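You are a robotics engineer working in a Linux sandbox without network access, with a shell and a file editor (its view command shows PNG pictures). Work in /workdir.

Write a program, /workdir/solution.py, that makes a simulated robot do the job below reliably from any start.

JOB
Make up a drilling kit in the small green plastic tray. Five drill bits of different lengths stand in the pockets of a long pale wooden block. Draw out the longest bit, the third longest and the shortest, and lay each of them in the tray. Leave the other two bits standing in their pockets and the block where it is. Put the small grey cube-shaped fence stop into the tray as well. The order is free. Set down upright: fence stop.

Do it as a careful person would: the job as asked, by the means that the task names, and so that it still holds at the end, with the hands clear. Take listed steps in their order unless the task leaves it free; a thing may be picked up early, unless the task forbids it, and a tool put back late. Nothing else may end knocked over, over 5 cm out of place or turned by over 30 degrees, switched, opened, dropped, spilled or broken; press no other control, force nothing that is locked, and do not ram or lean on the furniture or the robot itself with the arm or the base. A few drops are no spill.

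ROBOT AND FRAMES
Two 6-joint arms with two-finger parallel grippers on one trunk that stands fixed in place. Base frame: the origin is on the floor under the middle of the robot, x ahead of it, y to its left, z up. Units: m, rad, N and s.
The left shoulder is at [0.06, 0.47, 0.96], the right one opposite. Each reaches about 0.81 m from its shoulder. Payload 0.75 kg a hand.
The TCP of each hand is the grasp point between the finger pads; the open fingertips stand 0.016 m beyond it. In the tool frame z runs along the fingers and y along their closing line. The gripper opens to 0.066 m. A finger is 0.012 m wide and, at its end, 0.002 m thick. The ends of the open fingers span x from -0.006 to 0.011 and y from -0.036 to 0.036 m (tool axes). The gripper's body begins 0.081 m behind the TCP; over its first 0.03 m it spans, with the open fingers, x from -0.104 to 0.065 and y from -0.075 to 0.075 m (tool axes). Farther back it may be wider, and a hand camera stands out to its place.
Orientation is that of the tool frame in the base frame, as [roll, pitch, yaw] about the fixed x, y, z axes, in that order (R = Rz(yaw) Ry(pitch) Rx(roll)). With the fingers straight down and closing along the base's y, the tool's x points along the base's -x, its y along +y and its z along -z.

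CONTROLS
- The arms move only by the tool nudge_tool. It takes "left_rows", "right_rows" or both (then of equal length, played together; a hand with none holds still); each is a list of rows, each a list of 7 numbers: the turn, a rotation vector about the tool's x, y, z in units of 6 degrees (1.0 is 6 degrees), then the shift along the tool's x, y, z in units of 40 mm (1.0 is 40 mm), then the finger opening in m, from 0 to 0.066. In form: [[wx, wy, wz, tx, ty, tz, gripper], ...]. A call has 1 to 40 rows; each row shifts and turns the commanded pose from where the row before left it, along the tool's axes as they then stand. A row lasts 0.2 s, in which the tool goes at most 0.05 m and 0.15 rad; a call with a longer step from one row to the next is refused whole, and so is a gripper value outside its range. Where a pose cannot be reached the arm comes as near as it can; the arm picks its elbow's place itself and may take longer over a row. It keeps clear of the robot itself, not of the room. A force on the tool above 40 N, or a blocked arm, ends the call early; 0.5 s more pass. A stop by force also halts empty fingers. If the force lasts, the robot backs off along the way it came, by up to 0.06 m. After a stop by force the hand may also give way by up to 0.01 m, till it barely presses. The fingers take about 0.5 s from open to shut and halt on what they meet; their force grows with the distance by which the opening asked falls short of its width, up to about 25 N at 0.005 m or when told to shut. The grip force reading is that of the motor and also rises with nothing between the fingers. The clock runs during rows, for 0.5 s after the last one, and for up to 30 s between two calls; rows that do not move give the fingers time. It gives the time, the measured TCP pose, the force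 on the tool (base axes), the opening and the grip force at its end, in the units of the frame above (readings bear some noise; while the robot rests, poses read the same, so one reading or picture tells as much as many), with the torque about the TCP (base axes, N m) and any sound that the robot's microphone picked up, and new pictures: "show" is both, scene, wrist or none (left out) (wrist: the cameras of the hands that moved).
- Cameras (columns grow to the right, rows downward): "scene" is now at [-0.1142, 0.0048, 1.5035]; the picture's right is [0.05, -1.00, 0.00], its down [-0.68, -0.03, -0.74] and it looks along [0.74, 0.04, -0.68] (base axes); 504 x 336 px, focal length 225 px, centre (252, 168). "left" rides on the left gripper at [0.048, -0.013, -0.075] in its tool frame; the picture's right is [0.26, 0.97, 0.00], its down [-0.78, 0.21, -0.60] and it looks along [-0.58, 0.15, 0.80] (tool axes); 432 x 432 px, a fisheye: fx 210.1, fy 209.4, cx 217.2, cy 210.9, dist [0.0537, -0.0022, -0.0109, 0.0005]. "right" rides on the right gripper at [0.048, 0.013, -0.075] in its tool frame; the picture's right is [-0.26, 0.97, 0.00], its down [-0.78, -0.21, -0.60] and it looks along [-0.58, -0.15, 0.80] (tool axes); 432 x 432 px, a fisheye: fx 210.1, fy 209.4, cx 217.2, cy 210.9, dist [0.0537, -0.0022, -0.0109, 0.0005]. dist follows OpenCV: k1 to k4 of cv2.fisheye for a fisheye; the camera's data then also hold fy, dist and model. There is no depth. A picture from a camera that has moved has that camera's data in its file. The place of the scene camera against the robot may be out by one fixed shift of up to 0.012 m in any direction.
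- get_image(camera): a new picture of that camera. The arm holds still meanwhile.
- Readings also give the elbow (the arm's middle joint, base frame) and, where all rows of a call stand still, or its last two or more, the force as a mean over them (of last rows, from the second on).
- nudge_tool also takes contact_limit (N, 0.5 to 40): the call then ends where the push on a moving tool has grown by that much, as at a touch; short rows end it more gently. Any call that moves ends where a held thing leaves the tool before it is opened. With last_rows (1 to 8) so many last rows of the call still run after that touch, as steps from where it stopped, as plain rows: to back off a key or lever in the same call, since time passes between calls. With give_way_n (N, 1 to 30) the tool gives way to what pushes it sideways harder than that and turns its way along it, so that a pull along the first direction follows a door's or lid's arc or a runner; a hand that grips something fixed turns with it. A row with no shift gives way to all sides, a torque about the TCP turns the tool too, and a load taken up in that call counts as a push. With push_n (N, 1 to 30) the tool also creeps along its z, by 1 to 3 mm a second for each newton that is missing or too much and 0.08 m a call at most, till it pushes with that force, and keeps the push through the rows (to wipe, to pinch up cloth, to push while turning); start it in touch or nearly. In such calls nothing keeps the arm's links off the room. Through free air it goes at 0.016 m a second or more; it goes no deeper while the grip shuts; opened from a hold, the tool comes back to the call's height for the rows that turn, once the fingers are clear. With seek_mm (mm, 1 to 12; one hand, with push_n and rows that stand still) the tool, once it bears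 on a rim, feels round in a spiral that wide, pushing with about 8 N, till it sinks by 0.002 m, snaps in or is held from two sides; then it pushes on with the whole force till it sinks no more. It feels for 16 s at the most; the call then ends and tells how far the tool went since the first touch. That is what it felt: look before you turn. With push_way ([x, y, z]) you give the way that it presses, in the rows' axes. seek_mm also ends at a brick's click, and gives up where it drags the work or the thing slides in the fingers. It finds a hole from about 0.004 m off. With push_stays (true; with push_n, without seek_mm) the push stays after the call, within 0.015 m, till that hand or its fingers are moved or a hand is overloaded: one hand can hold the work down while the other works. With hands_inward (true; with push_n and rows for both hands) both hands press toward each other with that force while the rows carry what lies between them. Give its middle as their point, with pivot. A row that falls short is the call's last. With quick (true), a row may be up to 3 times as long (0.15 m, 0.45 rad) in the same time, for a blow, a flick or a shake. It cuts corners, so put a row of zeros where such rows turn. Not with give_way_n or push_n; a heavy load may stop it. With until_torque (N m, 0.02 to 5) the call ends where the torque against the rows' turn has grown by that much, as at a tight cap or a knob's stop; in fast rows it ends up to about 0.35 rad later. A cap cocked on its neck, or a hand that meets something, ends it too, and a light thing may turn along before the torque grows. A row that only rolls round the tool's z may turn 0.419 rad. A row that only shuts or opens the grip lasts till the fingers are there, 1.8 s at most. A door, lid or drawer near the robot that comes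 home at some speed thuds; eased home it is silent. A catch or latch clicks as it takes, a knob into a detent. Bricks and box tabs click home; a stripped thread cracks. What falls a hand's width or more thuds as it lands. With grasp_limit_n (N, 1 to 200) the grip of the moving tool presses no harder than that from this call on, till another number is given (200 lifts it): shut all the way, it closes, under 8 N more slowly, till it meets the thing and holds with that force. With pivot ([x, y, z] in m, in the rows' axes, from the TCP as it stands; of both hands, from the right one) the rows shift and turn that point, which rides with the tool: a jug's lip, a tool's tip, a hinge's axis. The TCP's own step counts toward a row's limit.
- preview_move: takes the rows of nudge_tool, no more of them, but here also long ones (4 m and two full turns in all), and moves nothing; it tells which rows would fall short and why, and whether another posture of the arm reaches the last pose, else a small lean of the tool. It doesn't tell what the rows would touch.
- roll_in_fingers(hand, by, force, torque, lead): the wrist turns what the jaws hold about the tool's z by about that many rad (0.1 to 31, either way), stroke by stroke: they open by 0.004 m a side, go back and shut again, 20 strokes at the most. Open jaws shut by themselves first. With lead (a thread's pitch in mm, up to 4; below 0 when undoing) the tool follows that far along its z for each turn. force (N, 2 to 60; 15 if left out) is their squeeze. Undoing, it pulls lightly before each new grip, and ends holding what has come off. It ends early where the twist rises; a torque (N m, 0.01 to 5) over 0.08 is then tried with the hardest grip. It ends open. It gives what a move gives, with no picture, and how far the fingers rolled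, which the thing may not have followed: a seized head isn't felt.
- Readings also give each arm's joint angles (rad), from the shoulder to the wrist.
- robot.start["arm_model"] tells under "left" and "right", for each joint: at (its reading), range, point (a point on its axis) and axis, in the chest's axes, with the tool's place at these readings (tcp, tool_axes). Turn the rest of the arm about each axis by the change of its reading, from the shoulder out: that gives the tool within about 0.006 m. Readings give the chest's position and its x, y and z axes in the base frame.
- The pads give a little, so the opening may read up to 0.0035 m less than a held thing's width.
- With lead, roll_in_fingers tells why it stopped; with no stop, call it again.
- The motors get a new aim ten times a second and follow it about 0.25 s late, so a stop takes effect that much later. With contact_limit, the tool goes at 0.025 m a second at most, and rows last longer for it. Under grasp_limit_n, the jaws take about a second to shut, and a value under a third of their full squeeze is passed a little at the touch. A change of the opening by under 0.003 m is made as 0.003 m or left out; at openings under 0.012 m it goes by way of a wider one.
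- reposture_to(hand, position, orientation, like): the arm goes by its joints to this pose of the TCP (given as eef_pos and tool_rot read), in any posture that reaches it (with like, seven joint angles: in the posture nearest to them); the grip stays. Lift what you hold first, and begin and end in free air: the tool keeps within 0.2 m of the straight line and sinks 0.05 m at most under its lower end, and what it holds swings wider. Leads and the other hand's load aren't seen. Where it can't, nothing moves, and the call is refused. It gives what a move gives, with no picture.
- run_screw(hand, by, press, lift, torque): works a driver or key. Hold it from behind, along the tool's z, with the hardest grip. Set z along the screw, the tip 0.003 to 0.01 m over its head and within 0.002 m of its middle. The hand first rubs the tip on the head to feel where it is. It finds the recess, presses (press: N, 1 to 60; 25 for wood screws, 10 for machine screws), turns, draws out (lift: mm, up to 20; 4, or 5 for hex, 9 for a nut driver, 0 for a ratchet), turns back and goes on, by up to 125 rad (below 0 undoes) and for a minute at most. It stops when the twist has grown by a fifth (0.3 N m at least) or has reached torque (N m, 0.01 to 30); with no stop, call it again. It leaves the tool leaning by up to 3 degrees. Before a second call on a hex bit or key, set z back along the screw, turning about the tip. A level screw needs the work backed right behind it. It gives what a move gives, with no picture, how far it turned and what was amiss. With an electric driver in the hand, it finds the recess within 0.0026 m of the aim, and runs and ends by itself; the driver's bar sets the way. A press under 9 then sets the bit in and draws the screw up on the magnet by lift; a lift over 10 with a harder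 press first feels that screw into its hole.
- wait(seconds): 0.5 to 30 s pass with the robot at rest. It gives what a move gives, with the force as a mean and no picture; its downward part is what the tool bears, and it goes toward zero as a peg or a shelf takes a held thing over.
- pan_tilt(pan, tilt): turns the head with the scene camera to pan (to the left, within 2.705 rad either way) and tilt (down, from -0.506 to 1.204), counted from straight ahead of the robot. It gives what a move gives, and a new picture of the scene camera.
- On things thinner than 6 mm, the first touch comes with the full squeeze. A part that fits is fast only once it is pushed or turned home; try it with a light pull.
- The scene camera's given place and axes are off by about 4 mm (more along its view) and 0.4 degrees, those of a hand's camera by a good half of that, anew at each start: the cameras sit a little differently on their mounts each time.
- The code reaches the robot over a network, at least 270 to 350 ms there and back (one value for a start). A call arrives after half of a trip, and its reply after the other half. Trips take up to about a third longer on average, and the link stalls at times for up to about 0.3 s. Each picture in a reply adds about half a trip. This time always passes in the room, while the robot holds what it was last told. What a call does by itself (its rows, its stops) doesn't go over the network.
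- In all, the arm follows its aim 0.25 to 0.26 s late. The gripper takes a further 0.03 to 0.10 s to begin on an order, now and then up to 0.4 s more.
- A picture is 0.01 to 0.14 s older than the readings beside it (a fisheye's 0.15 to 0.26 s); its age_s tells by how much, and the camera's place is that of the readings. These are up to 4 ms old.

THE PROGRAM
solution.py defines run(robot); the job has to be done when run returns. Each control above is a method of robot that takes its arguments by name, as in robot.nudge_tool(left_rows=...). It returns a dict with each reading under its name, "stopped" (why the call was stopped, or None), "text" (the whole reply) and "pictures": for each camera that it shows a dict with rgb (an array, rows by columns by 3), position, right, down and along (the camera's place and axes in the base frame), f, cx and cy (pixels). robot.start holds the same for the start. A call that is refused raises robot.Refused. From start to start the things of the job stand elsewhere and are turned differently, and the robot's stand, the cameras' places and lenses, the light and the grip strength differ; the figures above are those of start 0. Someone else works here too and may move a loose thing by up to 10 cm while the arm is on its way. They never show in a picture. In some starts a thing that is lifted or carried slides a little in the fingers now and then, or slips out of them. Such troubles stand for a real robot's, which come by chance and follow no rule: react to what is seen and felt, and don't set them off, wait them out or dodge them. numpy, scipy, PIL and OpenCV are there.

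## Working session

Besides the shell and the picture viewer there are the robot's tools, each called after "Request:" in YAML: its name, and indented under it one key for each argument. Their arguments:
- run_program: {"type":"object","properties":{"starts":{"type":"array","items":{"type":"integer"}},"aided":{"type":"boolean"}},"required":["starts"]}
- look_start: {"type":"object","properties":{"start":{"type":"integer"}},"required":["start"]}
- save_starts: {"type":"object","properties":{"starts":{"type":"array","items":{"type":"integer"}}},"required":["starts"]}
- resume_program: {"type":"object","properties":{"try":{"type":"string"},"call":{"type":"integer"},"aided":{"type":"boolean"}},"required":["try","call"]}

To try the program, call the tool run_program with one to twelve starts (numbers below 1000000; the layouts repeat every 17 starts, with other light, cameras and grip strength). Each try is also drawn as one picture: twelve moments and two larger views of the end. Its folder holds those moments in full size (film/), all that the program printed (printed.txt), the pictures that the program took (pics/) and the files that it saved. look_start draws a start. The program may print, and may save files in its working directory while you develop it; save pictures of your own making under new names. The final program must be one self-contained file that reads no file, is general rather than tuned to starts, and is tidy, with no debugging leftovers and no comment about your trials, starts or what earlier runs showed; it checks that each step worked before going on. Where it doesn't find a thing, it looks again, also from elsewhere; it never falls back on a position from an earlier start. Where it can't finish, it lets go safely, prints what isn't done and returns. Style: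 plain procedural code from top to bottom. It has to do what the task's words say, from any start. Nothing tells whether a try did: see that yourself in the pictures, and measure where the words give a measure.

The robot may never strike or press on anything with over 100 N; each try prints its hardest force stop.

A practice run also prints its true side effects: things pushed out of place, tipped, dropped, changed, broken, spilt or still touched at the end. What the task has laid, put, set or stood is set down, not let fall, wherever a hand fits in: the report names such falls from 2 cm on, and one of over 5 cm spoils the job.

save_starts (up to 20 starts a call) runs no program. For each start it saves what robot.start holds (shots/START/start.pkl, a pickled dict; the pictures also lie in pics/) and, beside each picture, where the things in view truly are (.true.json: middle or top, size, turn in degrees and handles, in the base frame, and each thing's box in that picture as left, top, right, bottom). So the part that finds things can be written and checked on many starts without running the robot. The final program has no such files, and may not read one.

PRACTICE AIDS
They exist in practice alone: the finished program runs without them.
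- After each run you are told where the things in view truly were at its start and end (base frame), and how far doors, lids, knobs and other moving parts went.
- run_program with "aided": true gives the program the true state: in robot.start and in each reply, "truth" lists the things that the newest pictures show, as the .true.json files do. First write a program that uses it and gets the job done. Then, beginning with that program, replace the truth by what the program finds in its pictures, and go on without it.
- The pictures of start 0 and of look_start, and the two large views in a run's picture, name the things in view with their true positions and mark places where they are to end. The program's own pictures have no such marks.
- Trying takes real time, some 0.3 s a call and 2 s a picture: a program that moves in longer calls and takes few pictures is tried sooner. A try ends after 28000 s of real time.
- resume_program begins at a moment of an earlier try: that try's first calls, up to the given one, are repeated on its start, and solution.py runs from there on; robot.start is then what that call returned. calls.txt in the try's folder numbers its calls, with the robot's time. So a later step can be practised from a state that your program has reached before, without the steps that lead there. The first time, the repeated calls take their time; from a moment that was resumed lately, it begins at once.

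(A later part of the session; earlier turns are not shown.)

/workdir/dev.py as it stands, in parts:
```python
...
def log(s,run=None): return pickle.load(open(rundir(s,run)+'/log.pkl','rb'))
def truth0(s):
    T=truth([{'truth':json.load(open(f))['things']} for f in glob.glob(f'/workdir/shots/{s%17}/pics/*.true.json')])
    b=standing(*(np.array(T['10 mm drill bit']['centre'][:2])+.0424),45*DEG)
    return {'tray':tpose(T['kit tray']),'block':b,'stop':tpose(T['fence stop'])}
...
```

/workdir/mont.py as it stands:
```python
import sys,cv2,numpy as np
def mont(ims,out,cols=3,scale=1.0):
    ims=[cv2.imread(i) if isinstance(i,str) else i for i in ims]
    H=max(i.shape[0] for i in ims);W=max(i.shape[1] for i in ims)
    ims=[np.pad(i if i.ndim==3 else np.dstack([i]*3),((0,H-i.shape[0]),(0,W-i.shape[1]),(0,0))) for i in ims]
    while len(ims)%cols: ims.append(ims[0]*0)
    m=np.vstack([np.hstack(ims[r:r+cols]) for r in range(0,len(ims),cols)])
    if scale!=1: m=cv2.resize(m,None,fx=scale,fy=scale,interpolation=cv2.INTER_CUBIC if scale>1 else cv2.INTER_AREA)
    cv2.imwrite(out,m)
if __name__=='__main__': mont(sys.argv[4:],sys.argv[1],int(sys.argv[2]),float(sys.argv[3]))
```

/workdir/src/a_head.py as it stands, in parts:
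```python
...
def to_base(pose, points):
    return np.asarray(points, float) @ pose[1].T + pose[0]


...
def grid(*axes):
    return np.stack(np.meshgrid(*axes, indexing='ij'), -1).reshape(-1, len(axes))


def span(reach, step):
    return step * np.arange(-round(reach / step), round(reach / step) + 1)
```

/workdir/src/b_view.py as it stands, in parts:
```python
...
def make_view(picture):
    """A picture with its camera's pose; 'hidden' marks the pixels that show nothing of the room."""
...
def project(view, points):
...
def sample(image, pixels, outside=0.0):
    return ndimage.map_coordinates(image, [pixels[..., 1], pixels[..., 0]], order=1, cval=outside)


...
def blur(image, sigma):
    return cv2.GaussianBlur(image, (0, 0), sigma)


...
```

```bash
cd /workdir && cat src/e_task.py; cat src/z_dev.py
```

```text
# ---------------------------------------------------------------- the bench and the tray

def guesses(cell, thing, spotter):
    """Where a thing may be: where it was last seen, then wherever the scene camera shows its like."""
    if cell[thing] is not None:
        yield cell[thing]
    for pan, tilt in ((0, 0.75), (-0.4, 0.65), (0.4, 0.65), (0, 0.95)):
        for hand in SHOULDERS:
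            park(cell, hand)
        cell['reply'] = cell['robot'].pan_tilt(pan=pan, tilt=tilt)
        yield from spotter(make_view(cell['reply']['pictures']['scene']))


def facing_away(pose, axis, point):
    """The same pose, turned half round if need be so that its x or y points away from a point."""
    return pose if pose[1][:, axis] @ (pose[0] - point) > 0 else (pose[0], pose[1] @ about_z(np.pi))


def block_room(cell):
    """The box round the block and its bits, in a list that is empty while the block isn't found."""
    return [] if cell['block'] is None else [(cell['block'], BLOCK_SIZE * [1, 1, 0] + BITS_TOP * UP)]


def look_at(cell, hand, point, distance):
    """Bring a hand's camera before a point on the bench. Gives its picture, or None if the point is too far."""
    for farther, tilt in grid([0, 0.04, 0.08], np.arange(35, 66, 5) * DEG):
        axes = pointing(bearing(point - SHOULDERS[hand]), tilt)
        pose = point - (distance + farther) * axes[:, 2], axes
        if can_reach(cell, hand, pose) and clearance(to_base(pose, hand_points(OPEN)), block_room(cell)) > 0.02:
            go_over(cell, hand, pose)
            set_gap(cell, hand, OPEN)
            return look(cell, hand)
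    return None


def find_tray(cell, hand):
    """Find the tray with a hand's camera. Gives the picture."""
    for guess in guesses(cell, 'tray', spot_trays):
        view = look_at(cell, hand, guess[0], 0.17)
        tray = view and fit_tray(view, facing_away(guess, 0, ORIGIN[0]))
        if tray:
            cell['tray'], cell['tray seen by'] = level_by(cell, hand, view, tray), hand
            return view
    raise Trouble('the tray is not to be found')


def is_in_tray(cell, pose):
    return bool(np.all(np.abs(to_local(cell['tray'], pose[0])) < [*(TRAY_INSIDE / 2), 0.02]))


def plan_placing(cell, hand, load):
    """The tool's pose in the tray's frame at which to put a load down, or None if there is no room.

    The load is tried round the place meant for it, turned every way, for a pose in which it and the hand
    keep clear of the walls and of what is in the tray already.
    """
    tray, level = cell['tray'], tool_for((np.zeros(3), about_y(load['droop'])), load['held'])
    body = to_base(chain(level, load['held']), hull_points(box_corners(load['size']), 8))
    points = np.vstack([body, to_base(level, hand_points(load['opening']))])
    lift = (TRAY_FLOOR + load['hover'] - points[:, 2].min()) * UP
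    level, points = shifted(level, lift), points[points[:, 2] + lift[2] < 0.05] + lift
    boxes, shifts = tray_walls(ORIGIN) + list(cell['kit'].values()), grid(span(0.028, 0.004), span(0.02, 0.004), [0])
    spots, outward, options = shifts + [*load['place'], 0], unit(-to_local(tray, SHOULDERS[hand]) * [1, 1, 0]), []
    for axes in map(about_z, np.arange(0, 360, 5) * DEG):
        rooms = clearance(spots[:, None] + points @ axes.T, boxes)
        astray = np.abs(shifts[:, 0]) + np.abs(shifts[:, 1:2] + body @ axes[1]).mean(1)
        marks = np.minimum(rooms, 0.008) - 0.1 * astray + 0.001 * outward @ axes @ level[1][:, 2]
        options += [(mark, (spot, axes)) for mark, room, spot in zip(marks, rooms, spots) if room > 0.003]
    for _, placing in sorted(options, key=lambda option: -option[0]):
        tool = chain(placing, level)
        if can_reach(cell, hand, chain(tray, tool), chain(tray, shifted(tool, 0.055 * UP))):
            return tool
    return None


def put_down(cell, hand):
    """Carry a hand's load over the tray, put it down and draw the hand up. Gives the load's pose in the tray's frame."""
    load = cell[hand]['load']
    spot = plan_placing(cell, hand, load)
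    if spot is None:
        raise Trouble('there is no room in the tray')
    over, tool = chain(cell['tray'], shifted(spot, 0.055 * UP)), hand_pose(cell, hand)
    unturned = np.append(over[0][:2], max(over[0][2], tool[0][2])), tool[1]
    travel(cell, hand, *[pose for pose in (unturned, over) if can_reach(cell, hand, pose)])
    view = look(cell, hand)
    tray = fit_tray(view, cell['tray'])
    if tray:
        cell['tray'] = level_by(cell, hand, view, tray)
    down = chain(cell['tray'], spot)
    move_to(cell, hand, shifted(down, 0.045 * UP), shifted(down, 0.008 * UP), pace=0.008)
    if load['hover']:
        travel(cell, hand, down, pace=0.004)
    else:
        touch_down(cell, hand, down)
    release(cell, hand, load['opening'])
    rise(cell, hand, down[0][2] + 0.07)
    return chain(spot, load['held'])


def grasp(cell, hand, thinnest, thickest):
    """Shut the fingers and make sure that they have met a thing of the right width. Gives the width."""
    before, width = cell[hand]['gap'], set_gap(cell, hand, 0.0)
    if not thinnest < width < thickest:
        set_gap(cell, hand, before)
        raise Trouble('the fingers have missed their grip')
    return width


def release(cell, hand, gap):
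    cell[hand]['load'] = None
    set_gap(cell, hand, gap)


# ---------------------------------------------------------------- the fence stop

def find_stop(cell):
    """Find the stop with the camera of the nearer hand. Gives that hand."""
    for guess in guesses(cell, 'stop', spot_stops):
        hand = nearer_hand(guess[0])
        if cell['tray seen by'] != hand:
            find_tray(cell, hand)
        view = look_at(cell, hand, guess[0] + 0.02 * UP, 0.14)
        stop = view and fit_stop(view, guess, 0.04, 0.12)
        if stop:
            cell['stop'] = stop
            if clearance([stop[0]], [(cell['tray'], TRAY_SIZE)]) < 0.07:
                cell['tray'] = fit_tray(view, cell['tray']) or cell['tray']
            return hand
    raise Trouble('the fence stop is not to be found')


def stop_load(held, width):
    return {'held': held, 'size': STOP_SIZE + [0, 2 * KNOB_LENGTH, 0], 'opening': min(OPEN, width + 0.01),
            'droop': 0.0, 'hover': 0.0, 'place': STOP_PLACE}


def over_stop(tool):
    return shifted(tool, 0.03 * UP - 0.03 * tool[1][:, 2])


def plan_stop_grip(cell, hand):
    """The tool's pose in the stop's frame for a grip by which the stop can be brought into the tray.

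    Grips that are square to its faces, near to upright and deep come first.
    """
    stop, shape = cell['stop'], hand_points(OPEN)
    others, outward = tray_walls(cell['tray']) + block_room(cell), bearing(-to_local(stop, SHOULDERS[hand]))
    grips = grid(np.arange(4) * np.pi / 2, span(30, 10) * DEG, np.arange(15, 66, 5) * DEG, [0, 0.006, 0.011])
    costs = grips[:, 2] + 3 * np.abs(grips[:, 1]) + 30 * grips[:, 3] + 0.2 * np.abs(wrap(grips[:, :2].sum(1) - outward))
    for side, skew, tilt, higher in grips[np.argsort(costs)]:
        axes = pointing(side + skew, tilt)
        grip = (KNOB_HEIGHT + higher) * UP - axes @ PAD, axes
        tool, points = chain(stop, grip), to_base(grip, shape)
        if (STOP_SIZE @ np.abs(axes[:, 1]) < OPEN - 0.007 and points[:, 2].min() > 0.006
                and can_reach(cell, hand, tool, over_stop(tool), shifted(tool, 0.02 * UP))
                and clearance(to_base(stop, points), others) > 0.007
                and plan_placing(cell, hand, stop_load(relative(grip, ORIGIN), STOP_SIZE[0]))):
            return grip
    raise Trouble('the fence stop cannot be gripped where it stands')


def pick_stop(cell, hand):
    grip = plan_stop_grip(cell, hand)
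    for _ in range(4):
        tool = chain(cell['stop'], grip)
        move_to(cell, hand, over_stop(tool), pace=0.012)
        stop = fit_stop(look(cell, hand), cell['stop'], 0.015)
        if stop is None:
            raise Trouble('the fence stop is no longer where it was')
        cell['stop'] = stop
        if np.linalg.norm(chain(stop, grip)[0] - tool[0]) < 0.004:
            break
    move_to(cell, hand, chain(stop, grip), pace=0.008)
    held = relative(hand_pose(cell, hand), stop)
    cell[hand]['load'] = stop_load(held, grasp(cell, hand, STOP_SIZE[1] - 0.005, OPEN - 0.003))
    rise(cell, hand, hand_pose(cell, hand)[0][2] + 0.055)


def put_stop(cell):
    hand = loaded_hand(cell)
    for _ in range(3):
        if hand is None:
            hand = find_stop(cell)
            if is_in_tray(cell, cell['stop']):
                cell['kit']['stop'] = relative(cell['tray'], cell['stop']), stop_load(None, 0)['size']
                return True
            pick_stop(cell, hand)
        cell['stop'] = None
        spot = put_down(cell, hand)
        cell['stop'], hand = chain(cell['tray'], spot), None
    raise Trouble('the fence stop does not show in the tray')


# ---------------------------------------------------------------- the drill bits

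def find_block(cell):
    """Look at the block's row and note the length and the lean of each bit in it. Gives the hand that looked."""
    for guess in guesses(cell, 'block', spot_blocks):
        hand = nearer_hand(guess[0])
        guess = facing_away(guess, 1, SHOULDERS[hand])
        for height, reach in ((0.135, 0.04), (0.155, 0.1), (0.12, 0.04)):
            axes = guess[1] @ pointing(np.pi / 2, 47 * DEG)
            pose = guess[0] + height * UP - 0.11 * axes[:, 2], axes
            if not can_reach(cell, hand, pose):
                continue
            go_over(cell, hand, pose)
            set_gap(cell, hand, OPEN)
            view = look(cell, hand)
            block = fit_block(view, guess, None, reach)
            if block:
                bits = [standing_bit(view, block, pocket) for pocket in range(len(POCKETS_X))]
                cell['block'] = guess = level_by(cell, hand, view, block)
                if all(length is not None for length, _ in bits):
                    cell['standing'] = {pocket: bit for pocket, bit in enumerate(bits) if bit[0] > 0}
                    return hand
    raise Trouble('the block with the bits is not to be found')


def rank_bits(cell):
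    """The pockets and lengths of the five bits, the longest first."""
    find_block(cell)
    ranked = sorted(((pocket, length) for pocket, (length, _) in cell['standing'].items()), key=lambda bit: -bit[1])
    if len(ranked) != 5 or min(a[1] - b[1] for a, b in zip(ranked, ranked[1:])) < 0.002:
        raise Trouble('the block does not show five bits of different lengths')
    return ranked


def see_block(cell, hand, reach):
    upright = [pocket for pocket, (_, lean) in cell['standing'].items() if abs(lean) < 0.07]
    view = look(cell, hand)
    block = fit_block(view, cell['block'], upright, reach)
    if block is None:
        raise Trouble('the block does not show in the hand camera')
    cell['block'] = level_by(cell, hand, view, block)


def bit_load(held, length, width, place, droop):
    return {'held': held, 'size': np.array([length, width, width]), 'opening': width + 0.01,
            'droop': droop, 'hover': 0.004, 'place': place}


def draw_bit(cell, hand, pocket, place):
    """Grip a standing bit near its top, lift it out and take it past the block's end. Poses are in the block's frame."""
    def go(*poses, **how):
        move_to(cell, hand, *[chain(cell['block'], pose) for pose in poses], **how)

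    length, _ = cell['standing'][pocket]
    foot, gripped = np.array([POCKETS_X[pocket], 0, POCKET_FLOOR]), length - 0.03
    others = [other for number, (other, _) in cell['standing'].items() if number != pocket]
    height = max(POCKET_FLOOR + max(others, default=0) + 0.018, TRAY_SIZE[2] + 0.03 + gripped)
    end = np.copysign(BLOCK_SIZE[0] / 2, to_local(cell['block'], cell['tray'][0])[0])
    for tilt in np.arange(45, 63, 3) * DEG:
        axes = pointing(np.pi / 2, tilt)
        grip = foot + gripped * UP - axes @ PAD, axes
        before = shifted(grip, [0, -0.034, 0.012])
        away = [(np.array([x, grip[0][1] + y, height]), axes) for x, y in ((foot[0], 0), (foot[0], 0.025), (end, 0.025))]
        if can_reach(cell, hand, *[chain(cell['block'], pose) for pose in (grip, before, *away)]):
            break
    set_gap(cell, hand, AJAR)
    go(shifted(before, [0, -0.025, 0.06]), shifted(before, [0, -0.025, 0.015]), within=0.005)
    see_block(cell, hand, 0.018)
    for stage in (before, grip):
        for _ in range(5):
            go(stage, pace=0.008, within=0.0012)
            see_block(cell, hand, 0.009)
            if np.all(np.abs(to_local(cell['block'], hand_pose(cell, hand)[0]) - stage[0]) < [0.002, 0.004, 0.005]):
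                break
        else:
            raise Trouble('the hand does not come to rest before the bit')
    tool = relative(cell['block'], hand_pose(cell, hand))
    width = grasp(cell, hand, 0.001, POCKET_WIDTH) + 0.0015
    bit = np.array([tool[0][0], width / 2, POCKET_FLOOR + length / 2]), about_z(-np.pi / 2) @ about_y(np.pi / 2)
    cell[hand]['load'] = bit_load(relative(tool, bit), length, width, place, 6 * DEG)
    go(shifted(tool, 0.028 * UP), pace=0.005, within=0.004)
    go(*away, pace=0.012, within=0.006)


def put_bit(cell, pocket, length, place):
    hand = loaded_hand(cell)
    if hand is None:
        hand = nearer_hand(cell['block'][0])
        if cell['tray seen by'] != hand:
            find_tray(cell, hand)
        find_block(cell)
        if pocket not in cell['standing']:
            find_tray(cell, hand)
            look_at(cell, hand, (cell['tray'][0] + cell['block'][0]) / 2, 0.19)
            look_at(cell, hand, to_base(cell['block'], [0, 0.07, 0]), 0.19)
            park_both(cell)
            cell['reply'] = cell['robot'].pan_tilt(pan=0, tilt=0.75)
            return False
        draw_bit(cell, hand, pocket, place)
    spot = put_down(cell, hand)
    view = find_tray(cell, hand)
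    bit, mark = fit_lying_bit(view, to_base(cell['tray'], spot[0] * [1, 1, 0] + 0.008 * UP), 0.015, length)
    if mark < 0.5 or not is_in_tray(cell, bit):
        raise Trouble('the bit does not show in the tray')
    cell['kit'][pocket] = relative(cell['tray'], shifted(bit, -0.004 * UP)), np.array([length, 0.008, 0.008])
    return True


# ---------------------------------------------------------------- the job

def loaded_hand(cell):
    """The hand that holds something, or None."""
    for hand in SHOULDERS:
        if cell[hand]['load'] and read_gap(cell, hand) < 0.001:
            cell[hand]['load'] = None
    return next((hand for hand in SHOULDERS if cell[hand]['load']), None)


def persist(cell, step, *details):
    """Do a step, anew after each trouble. Gives its result, or None if it never worked."""
    for _ in range(6):
        try:
            return step(cell, *details)
        except (Trouble, cell['robot'].Refused) as trouble:
            print(f'Trying again: {trouble}.')
    return None


def park_both(cell):
    for hand in SHOULDERS:
        park(cell, hand)
    return True


def run(robot):
    cell = {'robot': robot, 'reply': robot.start, 'tray': None, 'block': None, 'stop': None, 'tray seen by': None,
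            'standing': {}, 'kit': {}}
    for hand in SHOULDERS:
        cell[hand] = {'aim': read_joints(cell, hand), 'ways': np.zeros(6), 'offsets': np.zeros(6), 'mount': None,
                      'gap': OPEN, 'load': None}
    undone = []
    ranked = persist(cell, rank_bits)
    if not persist(cell, put_stop):
        undone.append('the fence stop is not known to stand in the tray')
    if ranked is None:
        undone.append('the bits could not be told apart, so none was drawn')
    else:
        for name, bit, place in zip(('longest', 'third longest', 'shortest'), ranked[::2], BIT_PLACES):
            if not persist(cell, put_bit, *bit, place):
                undone.append(f'the {name} bit is not known to lie in the tray')
        if not persist(cell, find_block) or any(pocket not in cell['standing'] for pocket, _ in ranked[1::2]):
            undone.append('the other two bits are not known to stand in their pockets')
    persist(cell, park_both)
    print('Not done: ' + '; '.join(undone) + '.' if undone else 'The kit is made up.')


# ================================================================ development only
import pickle, sys, copy, time as _time, traceback
np.set_printoptions(precision=1, suppress=True, linewidth=200)
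_LOG = []
def _where():
    f = sys._getframe(2); out = []
    while f is not None and f.f_code.co_name != '_run':
        if f.f_code.co_name not in ('play', 'wrapped', 'run', '<listcomp>'): out.append(f'{f.f_code.co_name}:{f.f_lineno}')
        if f.f_code.co_name == 'run': break
        f = f.f_back
    return out[::-1]
class _Robot:
    def __init__(self, robot):
        self.robot = robot; self.start = robot.start; self.Refused = robot.Refused
    def __getattr__(self, name):
        def call(**k):
            f = sys._getframe(1)
            while f is not None and 'cell' not in f.f_locals: f = f.f_back
            state = copy.deepcopy({a: b for a, b in f.f_locals['cell'].items() if a not in ('robot', 'reply') and not a.startswith('view')}) if f else None
            r = getattr(self.robot, name)(**k)
            _LOG.append({'name': name, 'args': k, 'reply': r, 'where': _where(), 'cell': state, 'notes': []})
            if r.get('stopped'): print('call', len(_LOG), 'STOPPED', r['stopped'], _LOG[-1]['where'])
            return r
        return call
def _watch(name, keep):
    inner = globals()[name]
    def wrapped(*a, **k):
        t = _time.time(); n = len(_LOG)
        try:
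            out = inner(*a, **k)
        finally:
            pass
        if _LOG: _LOG[-1]['notes'].append((name, keep(a, k, out), round(_time.time() - t, 2)))
        return out
    globals()[name] = wrapped
for _n in ('fit_stop', 'fit_block', 'fit_tray', 'standing_bit', 'level_by', 'plan_stop_grip', 'plan_placing', 'fit_held_bit', 'fit_lying_bit', 'fit_held_stop'):
    if _n in globals(): _watch(_n, lambda a, k, out: out)
_watch('travel', lambda a, k, out: (a[1], a[-1], hand_pose(a[0], a[1])))
_watch('refine', lambda a, k, out: (int(out[1].sum()), round(float(out[1].mean()), 2) if len(out[1]) else 0))
_run = run
def run(robot):
    try:
        _run(_Robot(robot))
    except Exception:
        traceback.print_exc(file=sys.stdout)
    finally:
        print('calls', len(_LOG), 'pictures', sum(len(e['reply'].get('pictures') or {}) for e in _LOG))
        pickle.dump(_LOG, open('log.pkl', 'wb'))
```

```bash
cd /workdir && cat dev.py show.py pics.py moves.py; cat t29.py t28.py
```

```text
import pickle,glob,time,json,sys,os
for f in sorted(glob.glob('/workdir/src/[a-y]_*.py')): exec(compile(open(f).read(),f,'exec'))
from mont import mont
np.set_printoptions(precision=1,suppress=True,linewidth=190)
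def tool_of(r,h): return np.array(r[h+'_eef_pos']),Rotation.from_euler('xyz',r[h+'_tool_rot']).as_matrix()
def truth(rs):
    T={}
    for r in rs:
        for t in r.get('truth',[]):
            if 'centre' in t: T[t['name']]=t
    return T
def tpose(t): return standing(t['centre'][0],t['centre'][1],t['yaw']*DEG)
def perr(p,q):
    if p is None: return 'None'
    w=turn_between(q[1],p[1])
    if abs(w[2])>np.pi/2: w=turn_between(q[1],p[1]@about_z(np.pi))
    return f'{(p[0]-q[0])*1000} {w/DEG}'
def canvas(v,k=2): return cv2.resize(np.clip(v['rgb'][:,:,::-1],0,255).astype(np.uint8),None,fx=k,fy=k,interpolation=cv2.INTER_CUBIC)
def dots(im,v,P,col=(0,0,255),k=2):
    for p in project(v,P): cv2.circle(im,tuple(((p+.5)*k).astype(int)),1,col,-1)
def rundir(s,run=None):
    return sorted(glob.glob(f'/workdir/runs/{run or "*"}_start{s}'))[-1]
def log(s,run=None): return pickle.load(open(rundir(s,run)+'/log.pkl','rb'))
def truth0(s):
    T=truth([{'truth':json.load(open(f))['things']} for f in glob.glob(f'/workdir/shots/{s%17}/pics/*.true.json')])
    b=standing(*(np.array(T['10 mm drill bit']['centre'][:2])+.0424),45*DEG)
    return {'tray':tpose(T['kit tray']),'block':b,'stop':tpose(T['fence stop'])}
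class Replay:
    def __init__(s,r): s.r=r
    def __getattr__(s,n): return lambda **k: s.r
def hand_of(e): return 'left' if 'left_rows' in e['args'] else 'right' if 'right_rows' in e['args'] else e['args'].get('hand')
def relook(e):
    import copy
    c=copy.deepcopy(e['cell']); c['robot']=Replay(e['reply']); c['reply']=e['reply']; h=hand_of(e)
    return c,h,look(c,h)
def pic(e,label=None):
    p=list(e['reply']['pictures'].values())[0]; im=np.ascontiguousarray(np.asarray(p['rgb'])[:,:,::-1]).astype(np.uint8)
    if label: cv2.putText(im,label,(4,im.shape[0]-8),0,0.5,(0,255,255),1)
    return im
def edges(size,n=25):
    c=box_corners(size); return np.vstack([np.linspace(a,b,n) for a,b in itertools.combinations(c,2) if (np.abs(a-b)>1e-9).sum()==1])
from dev import *
def fmt(n):
    name,o,t=n
    if name=='travel': return f'miss{(o[2][0]-o[1][0])*1000}'
    if name=='refine': return f'r{o}'
    if name=='fit_lying_bit': return f'lying{o[0][0]*1000}{round(bearing(o[0][1][:,0])/DEG)} mark {o[1]:.2f}'
    if name.startswith('fit_') or name=='level_by':
        if o is None: return name+' None'
        if isinstance(o,tuple) and np.shape(o[1])==(3,3): return f'{name}{o[0]*1000}{round(bearing(o[1][:,0])/DEG)},{o[1][:2,2]/DEG}'
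    if name.startswith('plan'): return name+(' None' if o is None else '')
    return f'{name} {o}'
if __name__=='__main__':
    L=log(int(sys.argv[1]),sys.argv[4] if len(sys.argv)>4 else None); a=int(sys.argv[2]) if len(sys.argv)>2 else 1; b=int(sys.argv[3]) if len(sys.argv)>3 else len(L)
    for i,e in enumerate(L,1):
        if not a<=i<=b: continue
        h=hand_of(e); r=e['reply']; w=[x for x in e['where'] if not x.startswith(('run','persist'))]
        notes=[n for n in e['notes']]
        rs=[n for n in notes if n[0]=='refine']; notes=[n for n in notes if n[0]!='refine']
        print(i,'>'.join(x.split(':')[0] if k else x for k,x in enumerate(w[-3:])),(f"g{r[h+'_finger_gap']*1000:.0f}" if h else ''),r['stopped'] or '',' '.join(fmt(n) for n in notes if n[0] not in ('plan_placing','standing_bit')),max([n[1] for n in rs[1:]]) if len(rs)>1 else '')
from dev import *
s=int(sys.argv[1]); L=log(s,os.environ.get('RUN')); cols=int(sys.argv[2]); scale=float(sys.argv[3])
idx=[]
for a in sys.argv[4:]:
    if '-' in a: x,y=map(int,a.split('-')); idx+=range(x,min(y,len(L))+1)
    else: idx.append(int(a))
mont([pic(L[i-1],f"{i} {[w for w in L[i-1]['where'] if not w.startswith(('look:','see_'))][-1]}") for i in idx if L[i-1]['reply'].get('pictures')],'my/m.png',cols,scale)
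from dev import *
for s in map(int,sys.argv[1:]):
    L=log(s,os.environ.get('RUN')); last={}; seen={}
    for i,e in enumerate(L,1):
        for n,t in truth([e['reply']]).items():
            cur=(np.array(t['centre'])*1000,t['yaw'],t['tilt'])
            if n in last and (np.abs(cur[0]-last[n][0]).max()>1.5 or abs(cur[2]-last[n][2])>1):
                print(s,f'{seen[n]}..{i}',[w for w in e['where'] if not w.startswith(('look:','see_'))][-1],n,cur[0],cur[1:],'by',cur[0]-last[n][0])
                last[n]=cur
            last.setdefault(n,cur); seen[n]=i
from dev import *
ims=[]
for s in (124,127,120,102):
    L=log(s); v=make_view(L[2]['reply']['pictures']['scene']); T=truth0(s)
    o=spot_trays(v); print(s,[perr(p,T['tray']) for p in o])
    g=greenness(v); p=project(v,T['tray'][0]).astype(int)
    sl=np.s_[p[1]-55:p[1]+45,p[0]-60:p[0]+60]
    ims+= [cv2.resize(v['rgb'][sl][:,:,::-1].astype(np.uint8),None,fx=3.5,fy=3.5,interpolation=cv2.INTER_CUBIC),cv2.resize(np.clip(g[sl]*170+60,0,255).astype(np.uint8),None,fx=3.5,fy=3.5,interpolation=cv2.INTER_CUBIC)]
    for name,pt in (('floor',to_base(T['tray'],[0,0,.004])),('wall',to_base(T['tray'],[0,.064,.017])),('mat',to_base(T['tray'],[.25,0.03,0])),('wood',to_base(T['tray'],[-.05,.4,0]))):
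        q=project(v,pt).round().astype(int); print('  ',name,blur(v['rgb'],1)[q[1],q[0]])
mont(ims,'my/m.png',4,1)
from dev import *
import dev
_fc=fit_contour; F=[]
def fc(*a):
    o=_fc(*a); F.append(o); return o
dev.fit_contour=fc
for s,n in ((115,70),(104,90),(102,70),(118,60)):
    L=log(s,'007')
    for i,e in enumerate(L[:n],1):
        N={n[0]:n[1] for n in e['notes']}; T=truth([e['reply']])
        if 'fit_stop' not in N: continue
        c,h,v=relook(e); tool=hand_pose(c,h); pt=tool[0]+tool[1][:,2]*(tool[0][2]-.88)/-tool[1][2,2]
        for reach in (.04,.12):
            F.clear(); out=fit_stop(v,standing(pt[0],pt[1],0) if 'look_at' in str(e['where']) else c['stop'],reach); pose,good=max(F,key=lambda f:f[1].sum())
            inside=(silhouette(v,to_base(pose,box_corners(STOP_SIZE)[1::2]))>0)&(v['hidden']==0)
            err=np.linalg.norm(pose[0][:2]-T['fence stop']['centre'][:2]) if 'fence stop' in T else -1
            print(s,i,h,out is not None,reach,f'err {err*1000:.0f}',good.sum(),round(good.mean(),2),np.percentile(greyness(v)[inside],[10,25,50,75])*10 if inside.any() else None)
            if err<.03 and err>0: break
```

```bash
cd /workdir && ls shots/200 shots/200/pics && cat > t30.py <<'EOF'
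from dev import *
import dev
S=list(range(0,17))+list(range(200,260))
def scene(s): return make_view(pickle.load(open(f'shots/{s}/start.pkl','rb'))['pictures']['scene'])
def parked():
    out=[]
    for d in sorted(glob.glob('runs/00[5-9]_start*')+glob.glob('runs/0[1-9]?_start*')):
        if not os.path.exists(d+'/log.pkl'): continue
        s=int(d.split('start')[1]); L=pickle.load(open(d+'/log.pkl','rb'))
        for e in L[:6]:
            if isinstance(e,dict) and e.get('name')=='pan_tilt': out.append((s,make_view(e['reply']['pictures']['scene']))); break
    return out
if __name__=='__main__':
    for s,v in [(s,scene(s)) for s in S]+parked():
        T=truth0(s); row=[]
        for n,f in (('tray',spot_trays),('block',spot_blocks),('stop',spot_stops)):
            o=f(v); d=[np.linalg.norm(p[0]-T[n][0]) for p in o]
            k=next((i for i,x in enumerate(d) if x<.035),None)
            row.append(f'{n} {k} '+(f'{d[k]*1000:.0f}mm' if k is not None else f'of {len(o)}'))
        print(s,*row,sep=' | ')
EOF
time python3 t30.py | awk '{ if ($0 ~ /None/ || $0 !~ /tray 0.*block 0.*stop 0/) print; else n++ } END {print n, "all first"}'
```

```text
shots/200:
pics
start.pkl

shots/200/pics:
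000_left.json
000_left.png
000_left.true.json
000_right.json
000_right.png
000_right.true.json
000_scene.json
000_scene.png
000_scene.true.json
2 | tray 0 5mm | block 0 6mm | stop None of 3
3 | tray 0 11mm | block 0 8mm | stop None of 0
4 | tray 0 9mm | block 0 8mm | stop None of 3
5 | tray 0 34mm | block None of 3 | stop 0 11mm
6 | tray 0 7mm | block None of 3 | stop None of 3
8 | tray 0 3mm | block 0 5mm | stop None of 3
9 | tray 0 14mm | block None of 3 | stop 0 15mm
10 | tray 0 11mm | block None of 3 | stop None of 3
12 | tray 0 19mm | block None of 3 | stop 0 11mm
13 | tray 0 15mm | block None of 3 | stop 0 30mm
14 | tray 0 4mm | block 0 30mm | stop None of 3
15 | tray 0 6mm | block None of 3 | stop None of 3
16 | tray 0 13mm | block None of 2 | stop 0 34mm
200 | tray 0 10mm | block None of 3 | stop None of 1
201 | tray 0 12mm | block None of 3 | stop None of 3
202 | tray 0 4mm | block 0 29mm | stop None of 3
203 | tray 0 16mm | block None of 3 | stop 0 25mm
204 | tray 0 6mm | block 0 8mm | stop None of 2
206 | tray None of 0 | block 0 16mm | stop None of 1
208 | tray 0 11mm | block 0 26mm | stop None of 2
209 | tray 0 18mm | block 0 13mm | stop None of 2
211 | tray 0 15mm | block 0 10mm | stop None of 3
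212 | tray 0 12mm | block 0 11mm | stop 1 34mm
214 | tray 0 1mm | block None of 3 | stop None of 3
217 | tray 0 18mm | block 0 16mm | stop 1 33mm
218 | tray 0 9mm | block 0 32mm | stop None of 1
219 | tray 0 14mm | block 0 10mm | stop None of 3
220 | tray 0 6mm | block 0 5mm | stop None of 0
221 | tray 0 9mm | block None of 3 | stop 0 21mm
222 | tray 0 12mm | block 0 13mm | stop None of 3
223 | tray 0 17mm | block None of 3 | stop None of 3
224 | tray 0 9mm | block None of 3 | stop 1 8mm
225 | tray 0 0mm | block None of 3 | stop None of 3
226 | tray 0 9mm | block 0 8mm | stop None of 3
228 | tray 0 9mm | block 0 33mm | stop None of 3
229 | tray 0 4mm | block None of 3 | stop 0 23mm
231 | tray 0 16mm | block 1 21mm | stop 0 21mm
232 | tray 0 14mm | block None of 3 | stop 0 11mm
233 | tray 0 16mm | block None of 3 | stop None of 3
234 | tray 0 21mm | block None of 2 | stop None of 3
235 | tray 0 8mm | block None of 3 | stop None of 3
236 | tray 0 13mm | block 0 30mm | stop None of 3
237 | tray 0 5mm | block None of 3 | stop None of 0
239 | tray 0 10mm | block 0 8mm | stop None of 3
240 | tray 0 8mm | block 0 35mm | stop None of 3
241 | tray 0 11mm | block 0 10mm | stop None of 3
242 | tray 0 4mm | block 0 11mm | stop None of 1
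244 | tray 0 19mm | block 0 11mm | stop 2 19mm
245 | tray 0 12mm | block None of 3 | stop None of 3
246 | tray 0 1mm | block None of 3 | stop None of 0
248 | tray 0 14mm | block 0 16mm | stop None of 3
249 | tray 0 12mm | block None of 3 | stop 0 6mm
252 | tray 0 28mm | block None of 2 | stop 1 26mm
253 | tray 0 21mm | block 0 15mm | stop None of 2
255 | tray 0 13mm | block 0 11mm | stop None of 3
256 | tray 0 14mm | block None of 2 | stop 0 30mm
257 | tray 0 11mm | block 0 27mm | stop None of 3
259 | tray 0 20mm | block 0 12mm | stop None of 3
124 | tray None of 0 | block 0 12mm | stop 0 22mm
127 | tray None of 1 | block 0 17mm | stop 0 31mm
37 all first
real	5m23.510s
user	6m37.895s
sys	0m19.904s
```

```bash
cd /workdir && cat mont.py && cat > t31.py <<'EOF'
from t30 import *
P=parked(); pickle.dump(P,open('my/parked.pkl','wb'))
print([s for s,v in P])
mont([np.ascontiguousarray(v['rgb'][:,:,::-1]).astype(np.uint8) for s,v in P if s in (119,120,122,124,127,129)],'my/m.png',3,1.2)
EOF
python3 t31.py; cat shots/200/pics/000_scene.true.json | head -80
```

```text
import sys,cv2,numpy as np
def mont(ims,out,cols=3,scale=1.0):
    ims=[cv2.imread(i) if isinstance(i,str) else i for i in ims]
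    H=max(i.shape[0] for i in ims);W=max(i.shape[1] for i in ims)
    ims=[np.pad(i if i.ndim==3 else np.dstack([i]*3),((0,H-i.shape[0]),(0,W-i.shape[1]),(0,0))) for i in ims]
    while len(ims)%cols: ims.append(ims[0]*0)
    m=np.vstack([np.hstack(ims[r:r+cols]) for r in range(0,len(ims),cols)])
    if scale!=1: m=cv2.resize(m,None,fx=scale,fy=scale,interpolation=cv2.INTER_CUBIC if scale>1 else cv2.INTER_AREA)
    cv2.imwrite(out,m)
if __name__=='__main__': mont(sys.argv[4:],sys.argv[1],int(sys.argv[2]),float(sys.argv[3]))
[1, 4, 1, 5, 102, 104, 115, 118, 119, 120, 121, 122, 123, 124, 125, 126, 127, 128, 129, 130]
{"time_s": 0.0, "things": [{"name": "10 mm drill bit", "centre": [0.608, 0.085, 0.924], "size": [0.01, 0.01, 0.12], "yaw": -135.0, "tilt": 0, "foot_top_z": [0.864, 0.984], "box": [271, 122, 275, 145]}, {"name": "kit tray", "top": [0.53, -0.064, 0.866], "size": [0.188, 0.128], "yaw": -45.0}, {"name": "6 mm drill bit", "centre": [0.651, 0.127, 0.912], "size": [0.009, 0.008, 0.096], "yaw": -135.0, "tilt": 0, "foot_top_z": [0.864, 0.96]}, {"name": "4 mm drill bit", "centre": [0.693, 0.17, 0.906], "size": [0.009, 0.008, 0.084], "yaw": -135.0, "tilt": 0, "foot_top_z": [0.864, 0.948]}, {"name": "fence stop", "centre": [0.66, -0.146, 0.884], "size": [0.05, 0.042, 0.042], "yaw": 147.0, "tilt": 0, "foot_top_z": [0.863, 0.905]}, {"name": "kit tray", "centre": [0.53, -0.063, 0.877], "size": [0.2, 0.14, 0.03], "yaw": -45.0, "tilt": 1, "foot_top_z": [0.86, 0.893], "box": [277, 141, 346, 192]}, {"name": "8 mm drill bit", "centre": [0.629, 0.106, 0.918], "size": [0.009, 0.008, 0.108], "yaw": -135.0, "tilt": 0, "foot_top_z": [0.864, 0.972]}, {"name": "drill bit block", "centre": [0.651, 0.127, 0.872], "size": [0.2, 0.05, 0.024], "yaw": -135.0, "tilt": 0, "foot_top_z": [0.86, 0.884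], "box": [246, 126, 283, 156]}, {"name": "5 mm drill bit", "centre": [0.672, 0.149, 0.909], "size": [0.009, 0.008, 0.09], "yaw": -135.0, "tilt": 0, "foot_top_z": [0.864, 0.954]}]}
```

View /workdir/my/m.png

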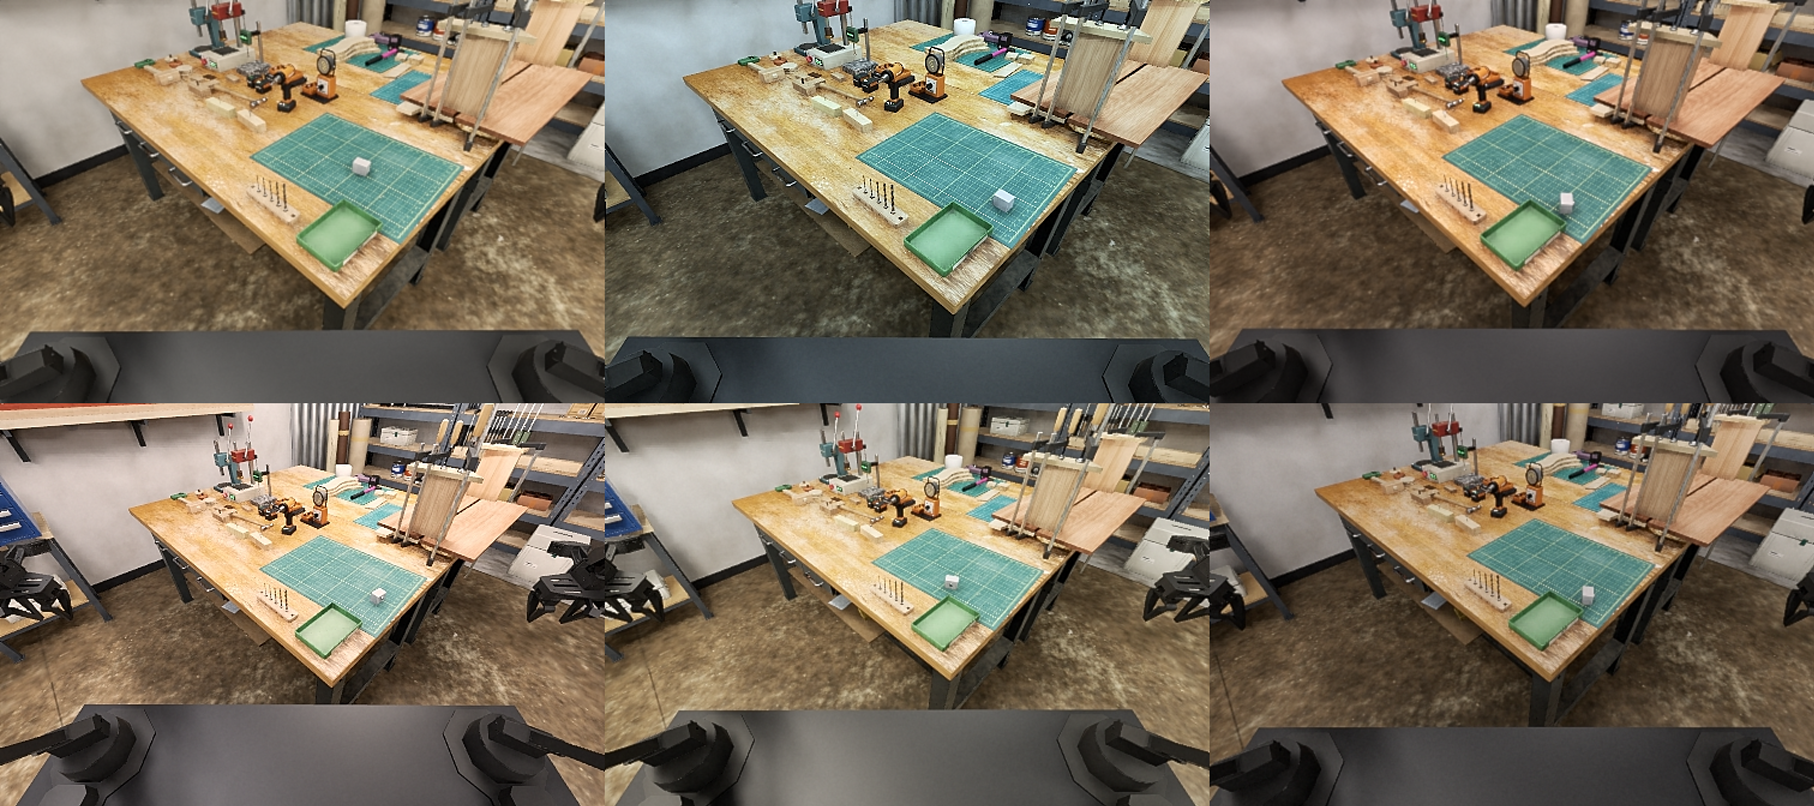

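```bash
cd /workdir && cat > t32.py <<'EOF'
from t30 import *
P=pickle.load(open('my/parked.pkl','rb'))
np.set_printoptions(precision=2)
for s,v in P:
    T=truth0(s); im=blur(v['rgb'],0.8); out=[]
    for name,pts in (('floor',grid(span(.04,.01),span(.02,.01),[.004])),('wall',np.vstack([grid(span(.08,.01),[.064],[.02]),grid([.094],span(.05,.01),[.02])])),('mat',grid(.2+span(.06,.01),.0+span(.04,.01),[0])),('wood',grid(-.03+span(.03,.01),.13+span(.02,.01),[0]))):
        q=project(v,to_base(T['tray'],pts)); c=np.median(np.stack([sample(im[...,k],q) for k in range(3)],1),0)
        out.append(f'{name} {c.round().astype(int)} {np.log(c[1]/c[[0,2]])}')
    m=v['rgb'].mean((0,1))
    print(s,*out,np.log(m[1]/m[[0,2]]),sep=' | ')
EOF
python3 t32.py
```

```text
1 | floor [161 197 168] [0.2  0.16] | wall [ 58 101  62] [0.55 0.5 ] | mat [111 156 153] [0.34 0.02] | wood [203 176 130] [-0.14  0.3 ] | [-0.06  0.12]
4 | floor [165 206 169] [0.22 0.2 ] | wall [ 74 118  70] [0.47 0.52] | mat [110 161 156] [0.38 0.03] | wood [213 183 128] [-0.15  0.36] | [-0.06  0.13]
1 | floor [161 197 168] [0.2  0.16] | wall [ 58 101  62] [0.56 0.5 ] | mat [111 156 153] [0.34 0.02] | wood [203 176 130] [-0.14  0.3 ] | [-0.06  0.12]
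5 | floor [186 212 172] [0.13 0.21] | wall [ 83 128  74] [0.44 0.55] | mat [126 170 156] [0.29 0.08] | wood [215 183 136] [-0.16  0.3 ] | [-0.1   0.21]
102 | floor [160 198 173] [0.21 0.14] | wall [ 68 106  76] [0.45 0.34] | mat [103 156 159] [ 0.42 -0.02] | wood [187 163 131] [-0.13  0.22] | [-0.04  0.08]
104 | floor [169 200 159] [0.17 0.23] | wall [ 98 133  91] [0.31 0.38] | mat [110 151 139] [0.32 0.08] | wood [194 164 117] [-0.17  0.34] | [-0.11  0.22]
115 | floor [177 215 178] [0.19 0.18] | wall [ 91 133  79] [0.37 0.51] | mat [116 170 161] [0.38 0.06] | wood [217 195 143] [-0.11  0.31] | [-0.06  0.15]
118 | floor [137 180 167] [0.28 0.08] | wall [109 140 112] [0.25 0.23] | mat [ 85 142 152] [ 0.51 -0.07] | wood [163 159 135] [-0.02  0.17] | [0.06 0.02]
119 | floor [165 200 155] [0.19 0.25] | wall [ 96 141  89] [0.39 0.46] | mat [110 161 149] [0.38 0.08] | wood [203 167 116] [-0.2   0.36] | [-0.1   0.21]
120 | floor [151 206 174] [0.31 0.16] | wall [ 84 131  90] [0.44 0.38] | mat [ 93 150 150] [0.48 0.  ] | wood [186 169 130] [-0.1   0.26] | [0.03 0.13]
121 | floor [187 222 192] [0.17 0.14] | wall [ 82 133  86] [0.48 0.43] | mat [129 179 176] [0.32 0.02] | wood [215 193 152] [-0.11  0.24] | [-0.05  0.11]
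122 | floor [161 198 153] [0.21 0.26] | wall [ 67 108  63] [0.47 0.53] | mat [104 140 134] [0.3  0.04] | wood [197 151 106] [-0.26  0.36] | [-0.13  0.19]
123 | floor [172 205 163] [0.17 0.23] | wall [ 74 108  60] [0.38 0.59] | mat [116 160 148] [0.32 0.08] | wood [225 186 122] [-0.19  0.43] | [-0.1  0.2]
124 | floor [211 222 191] [0.05 0.15] | wall [170 191 156] [0.11 0.2 ] | mat [151 187 178] [0.21 0.05] | wood [234 201 158] [-0.15  0.24] | [-0.12  0.14]
125 | floor [141 185 145] [0.27 0.24] | wall [ 82 122  85] [0.4  0.36] | mat [ 84 133 131] [0.46 0.02] | wood [176 147 103] [-0.18  0.36] | [-0.07  0.16]
126 | floor [146 189 149] [0.26 0.24] | wall [ 64 106  62] [0.5  0.54] | mat [ 89 134 125] [0.41 0.06] | wood [181 145 109] [-0.22  0.28] | [-0.07  0.16]
127 | floor [186 214 177] [0.14 0.19] | wall [146 185 138] [0.23 0.29] | mat [127 178 166] [0.34 0.07] | wood [216 185 139] [-0.15  0.29] | [-0.08  0.18]
128 | floor [144 181 149] [0.23 0.2 ] | wall [44 81 47] [0.6  0.55] | mat [ 92 133 132] [0.37 0.01] | wood [176 145 109] [-0.2   0.28] | [-0.09  0.14]
129 | floor [145 173 139] [0.17 0.22] | wall [60 93 53] [0.44 0.55] | mat [ 97 131 122] [0.3  0.07] | wood [174 144 103] [-0.19  0.34] | [-0.11  0.17]
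130 | floor [169 207 173] [0.2  0.18] | wall [ 62 107  63] [0.54 0.53] | mat [107 161 159] [0.41 0.01] | wood [214 181 141] [-0.17  0.25] | [-0.07  0.14]
```

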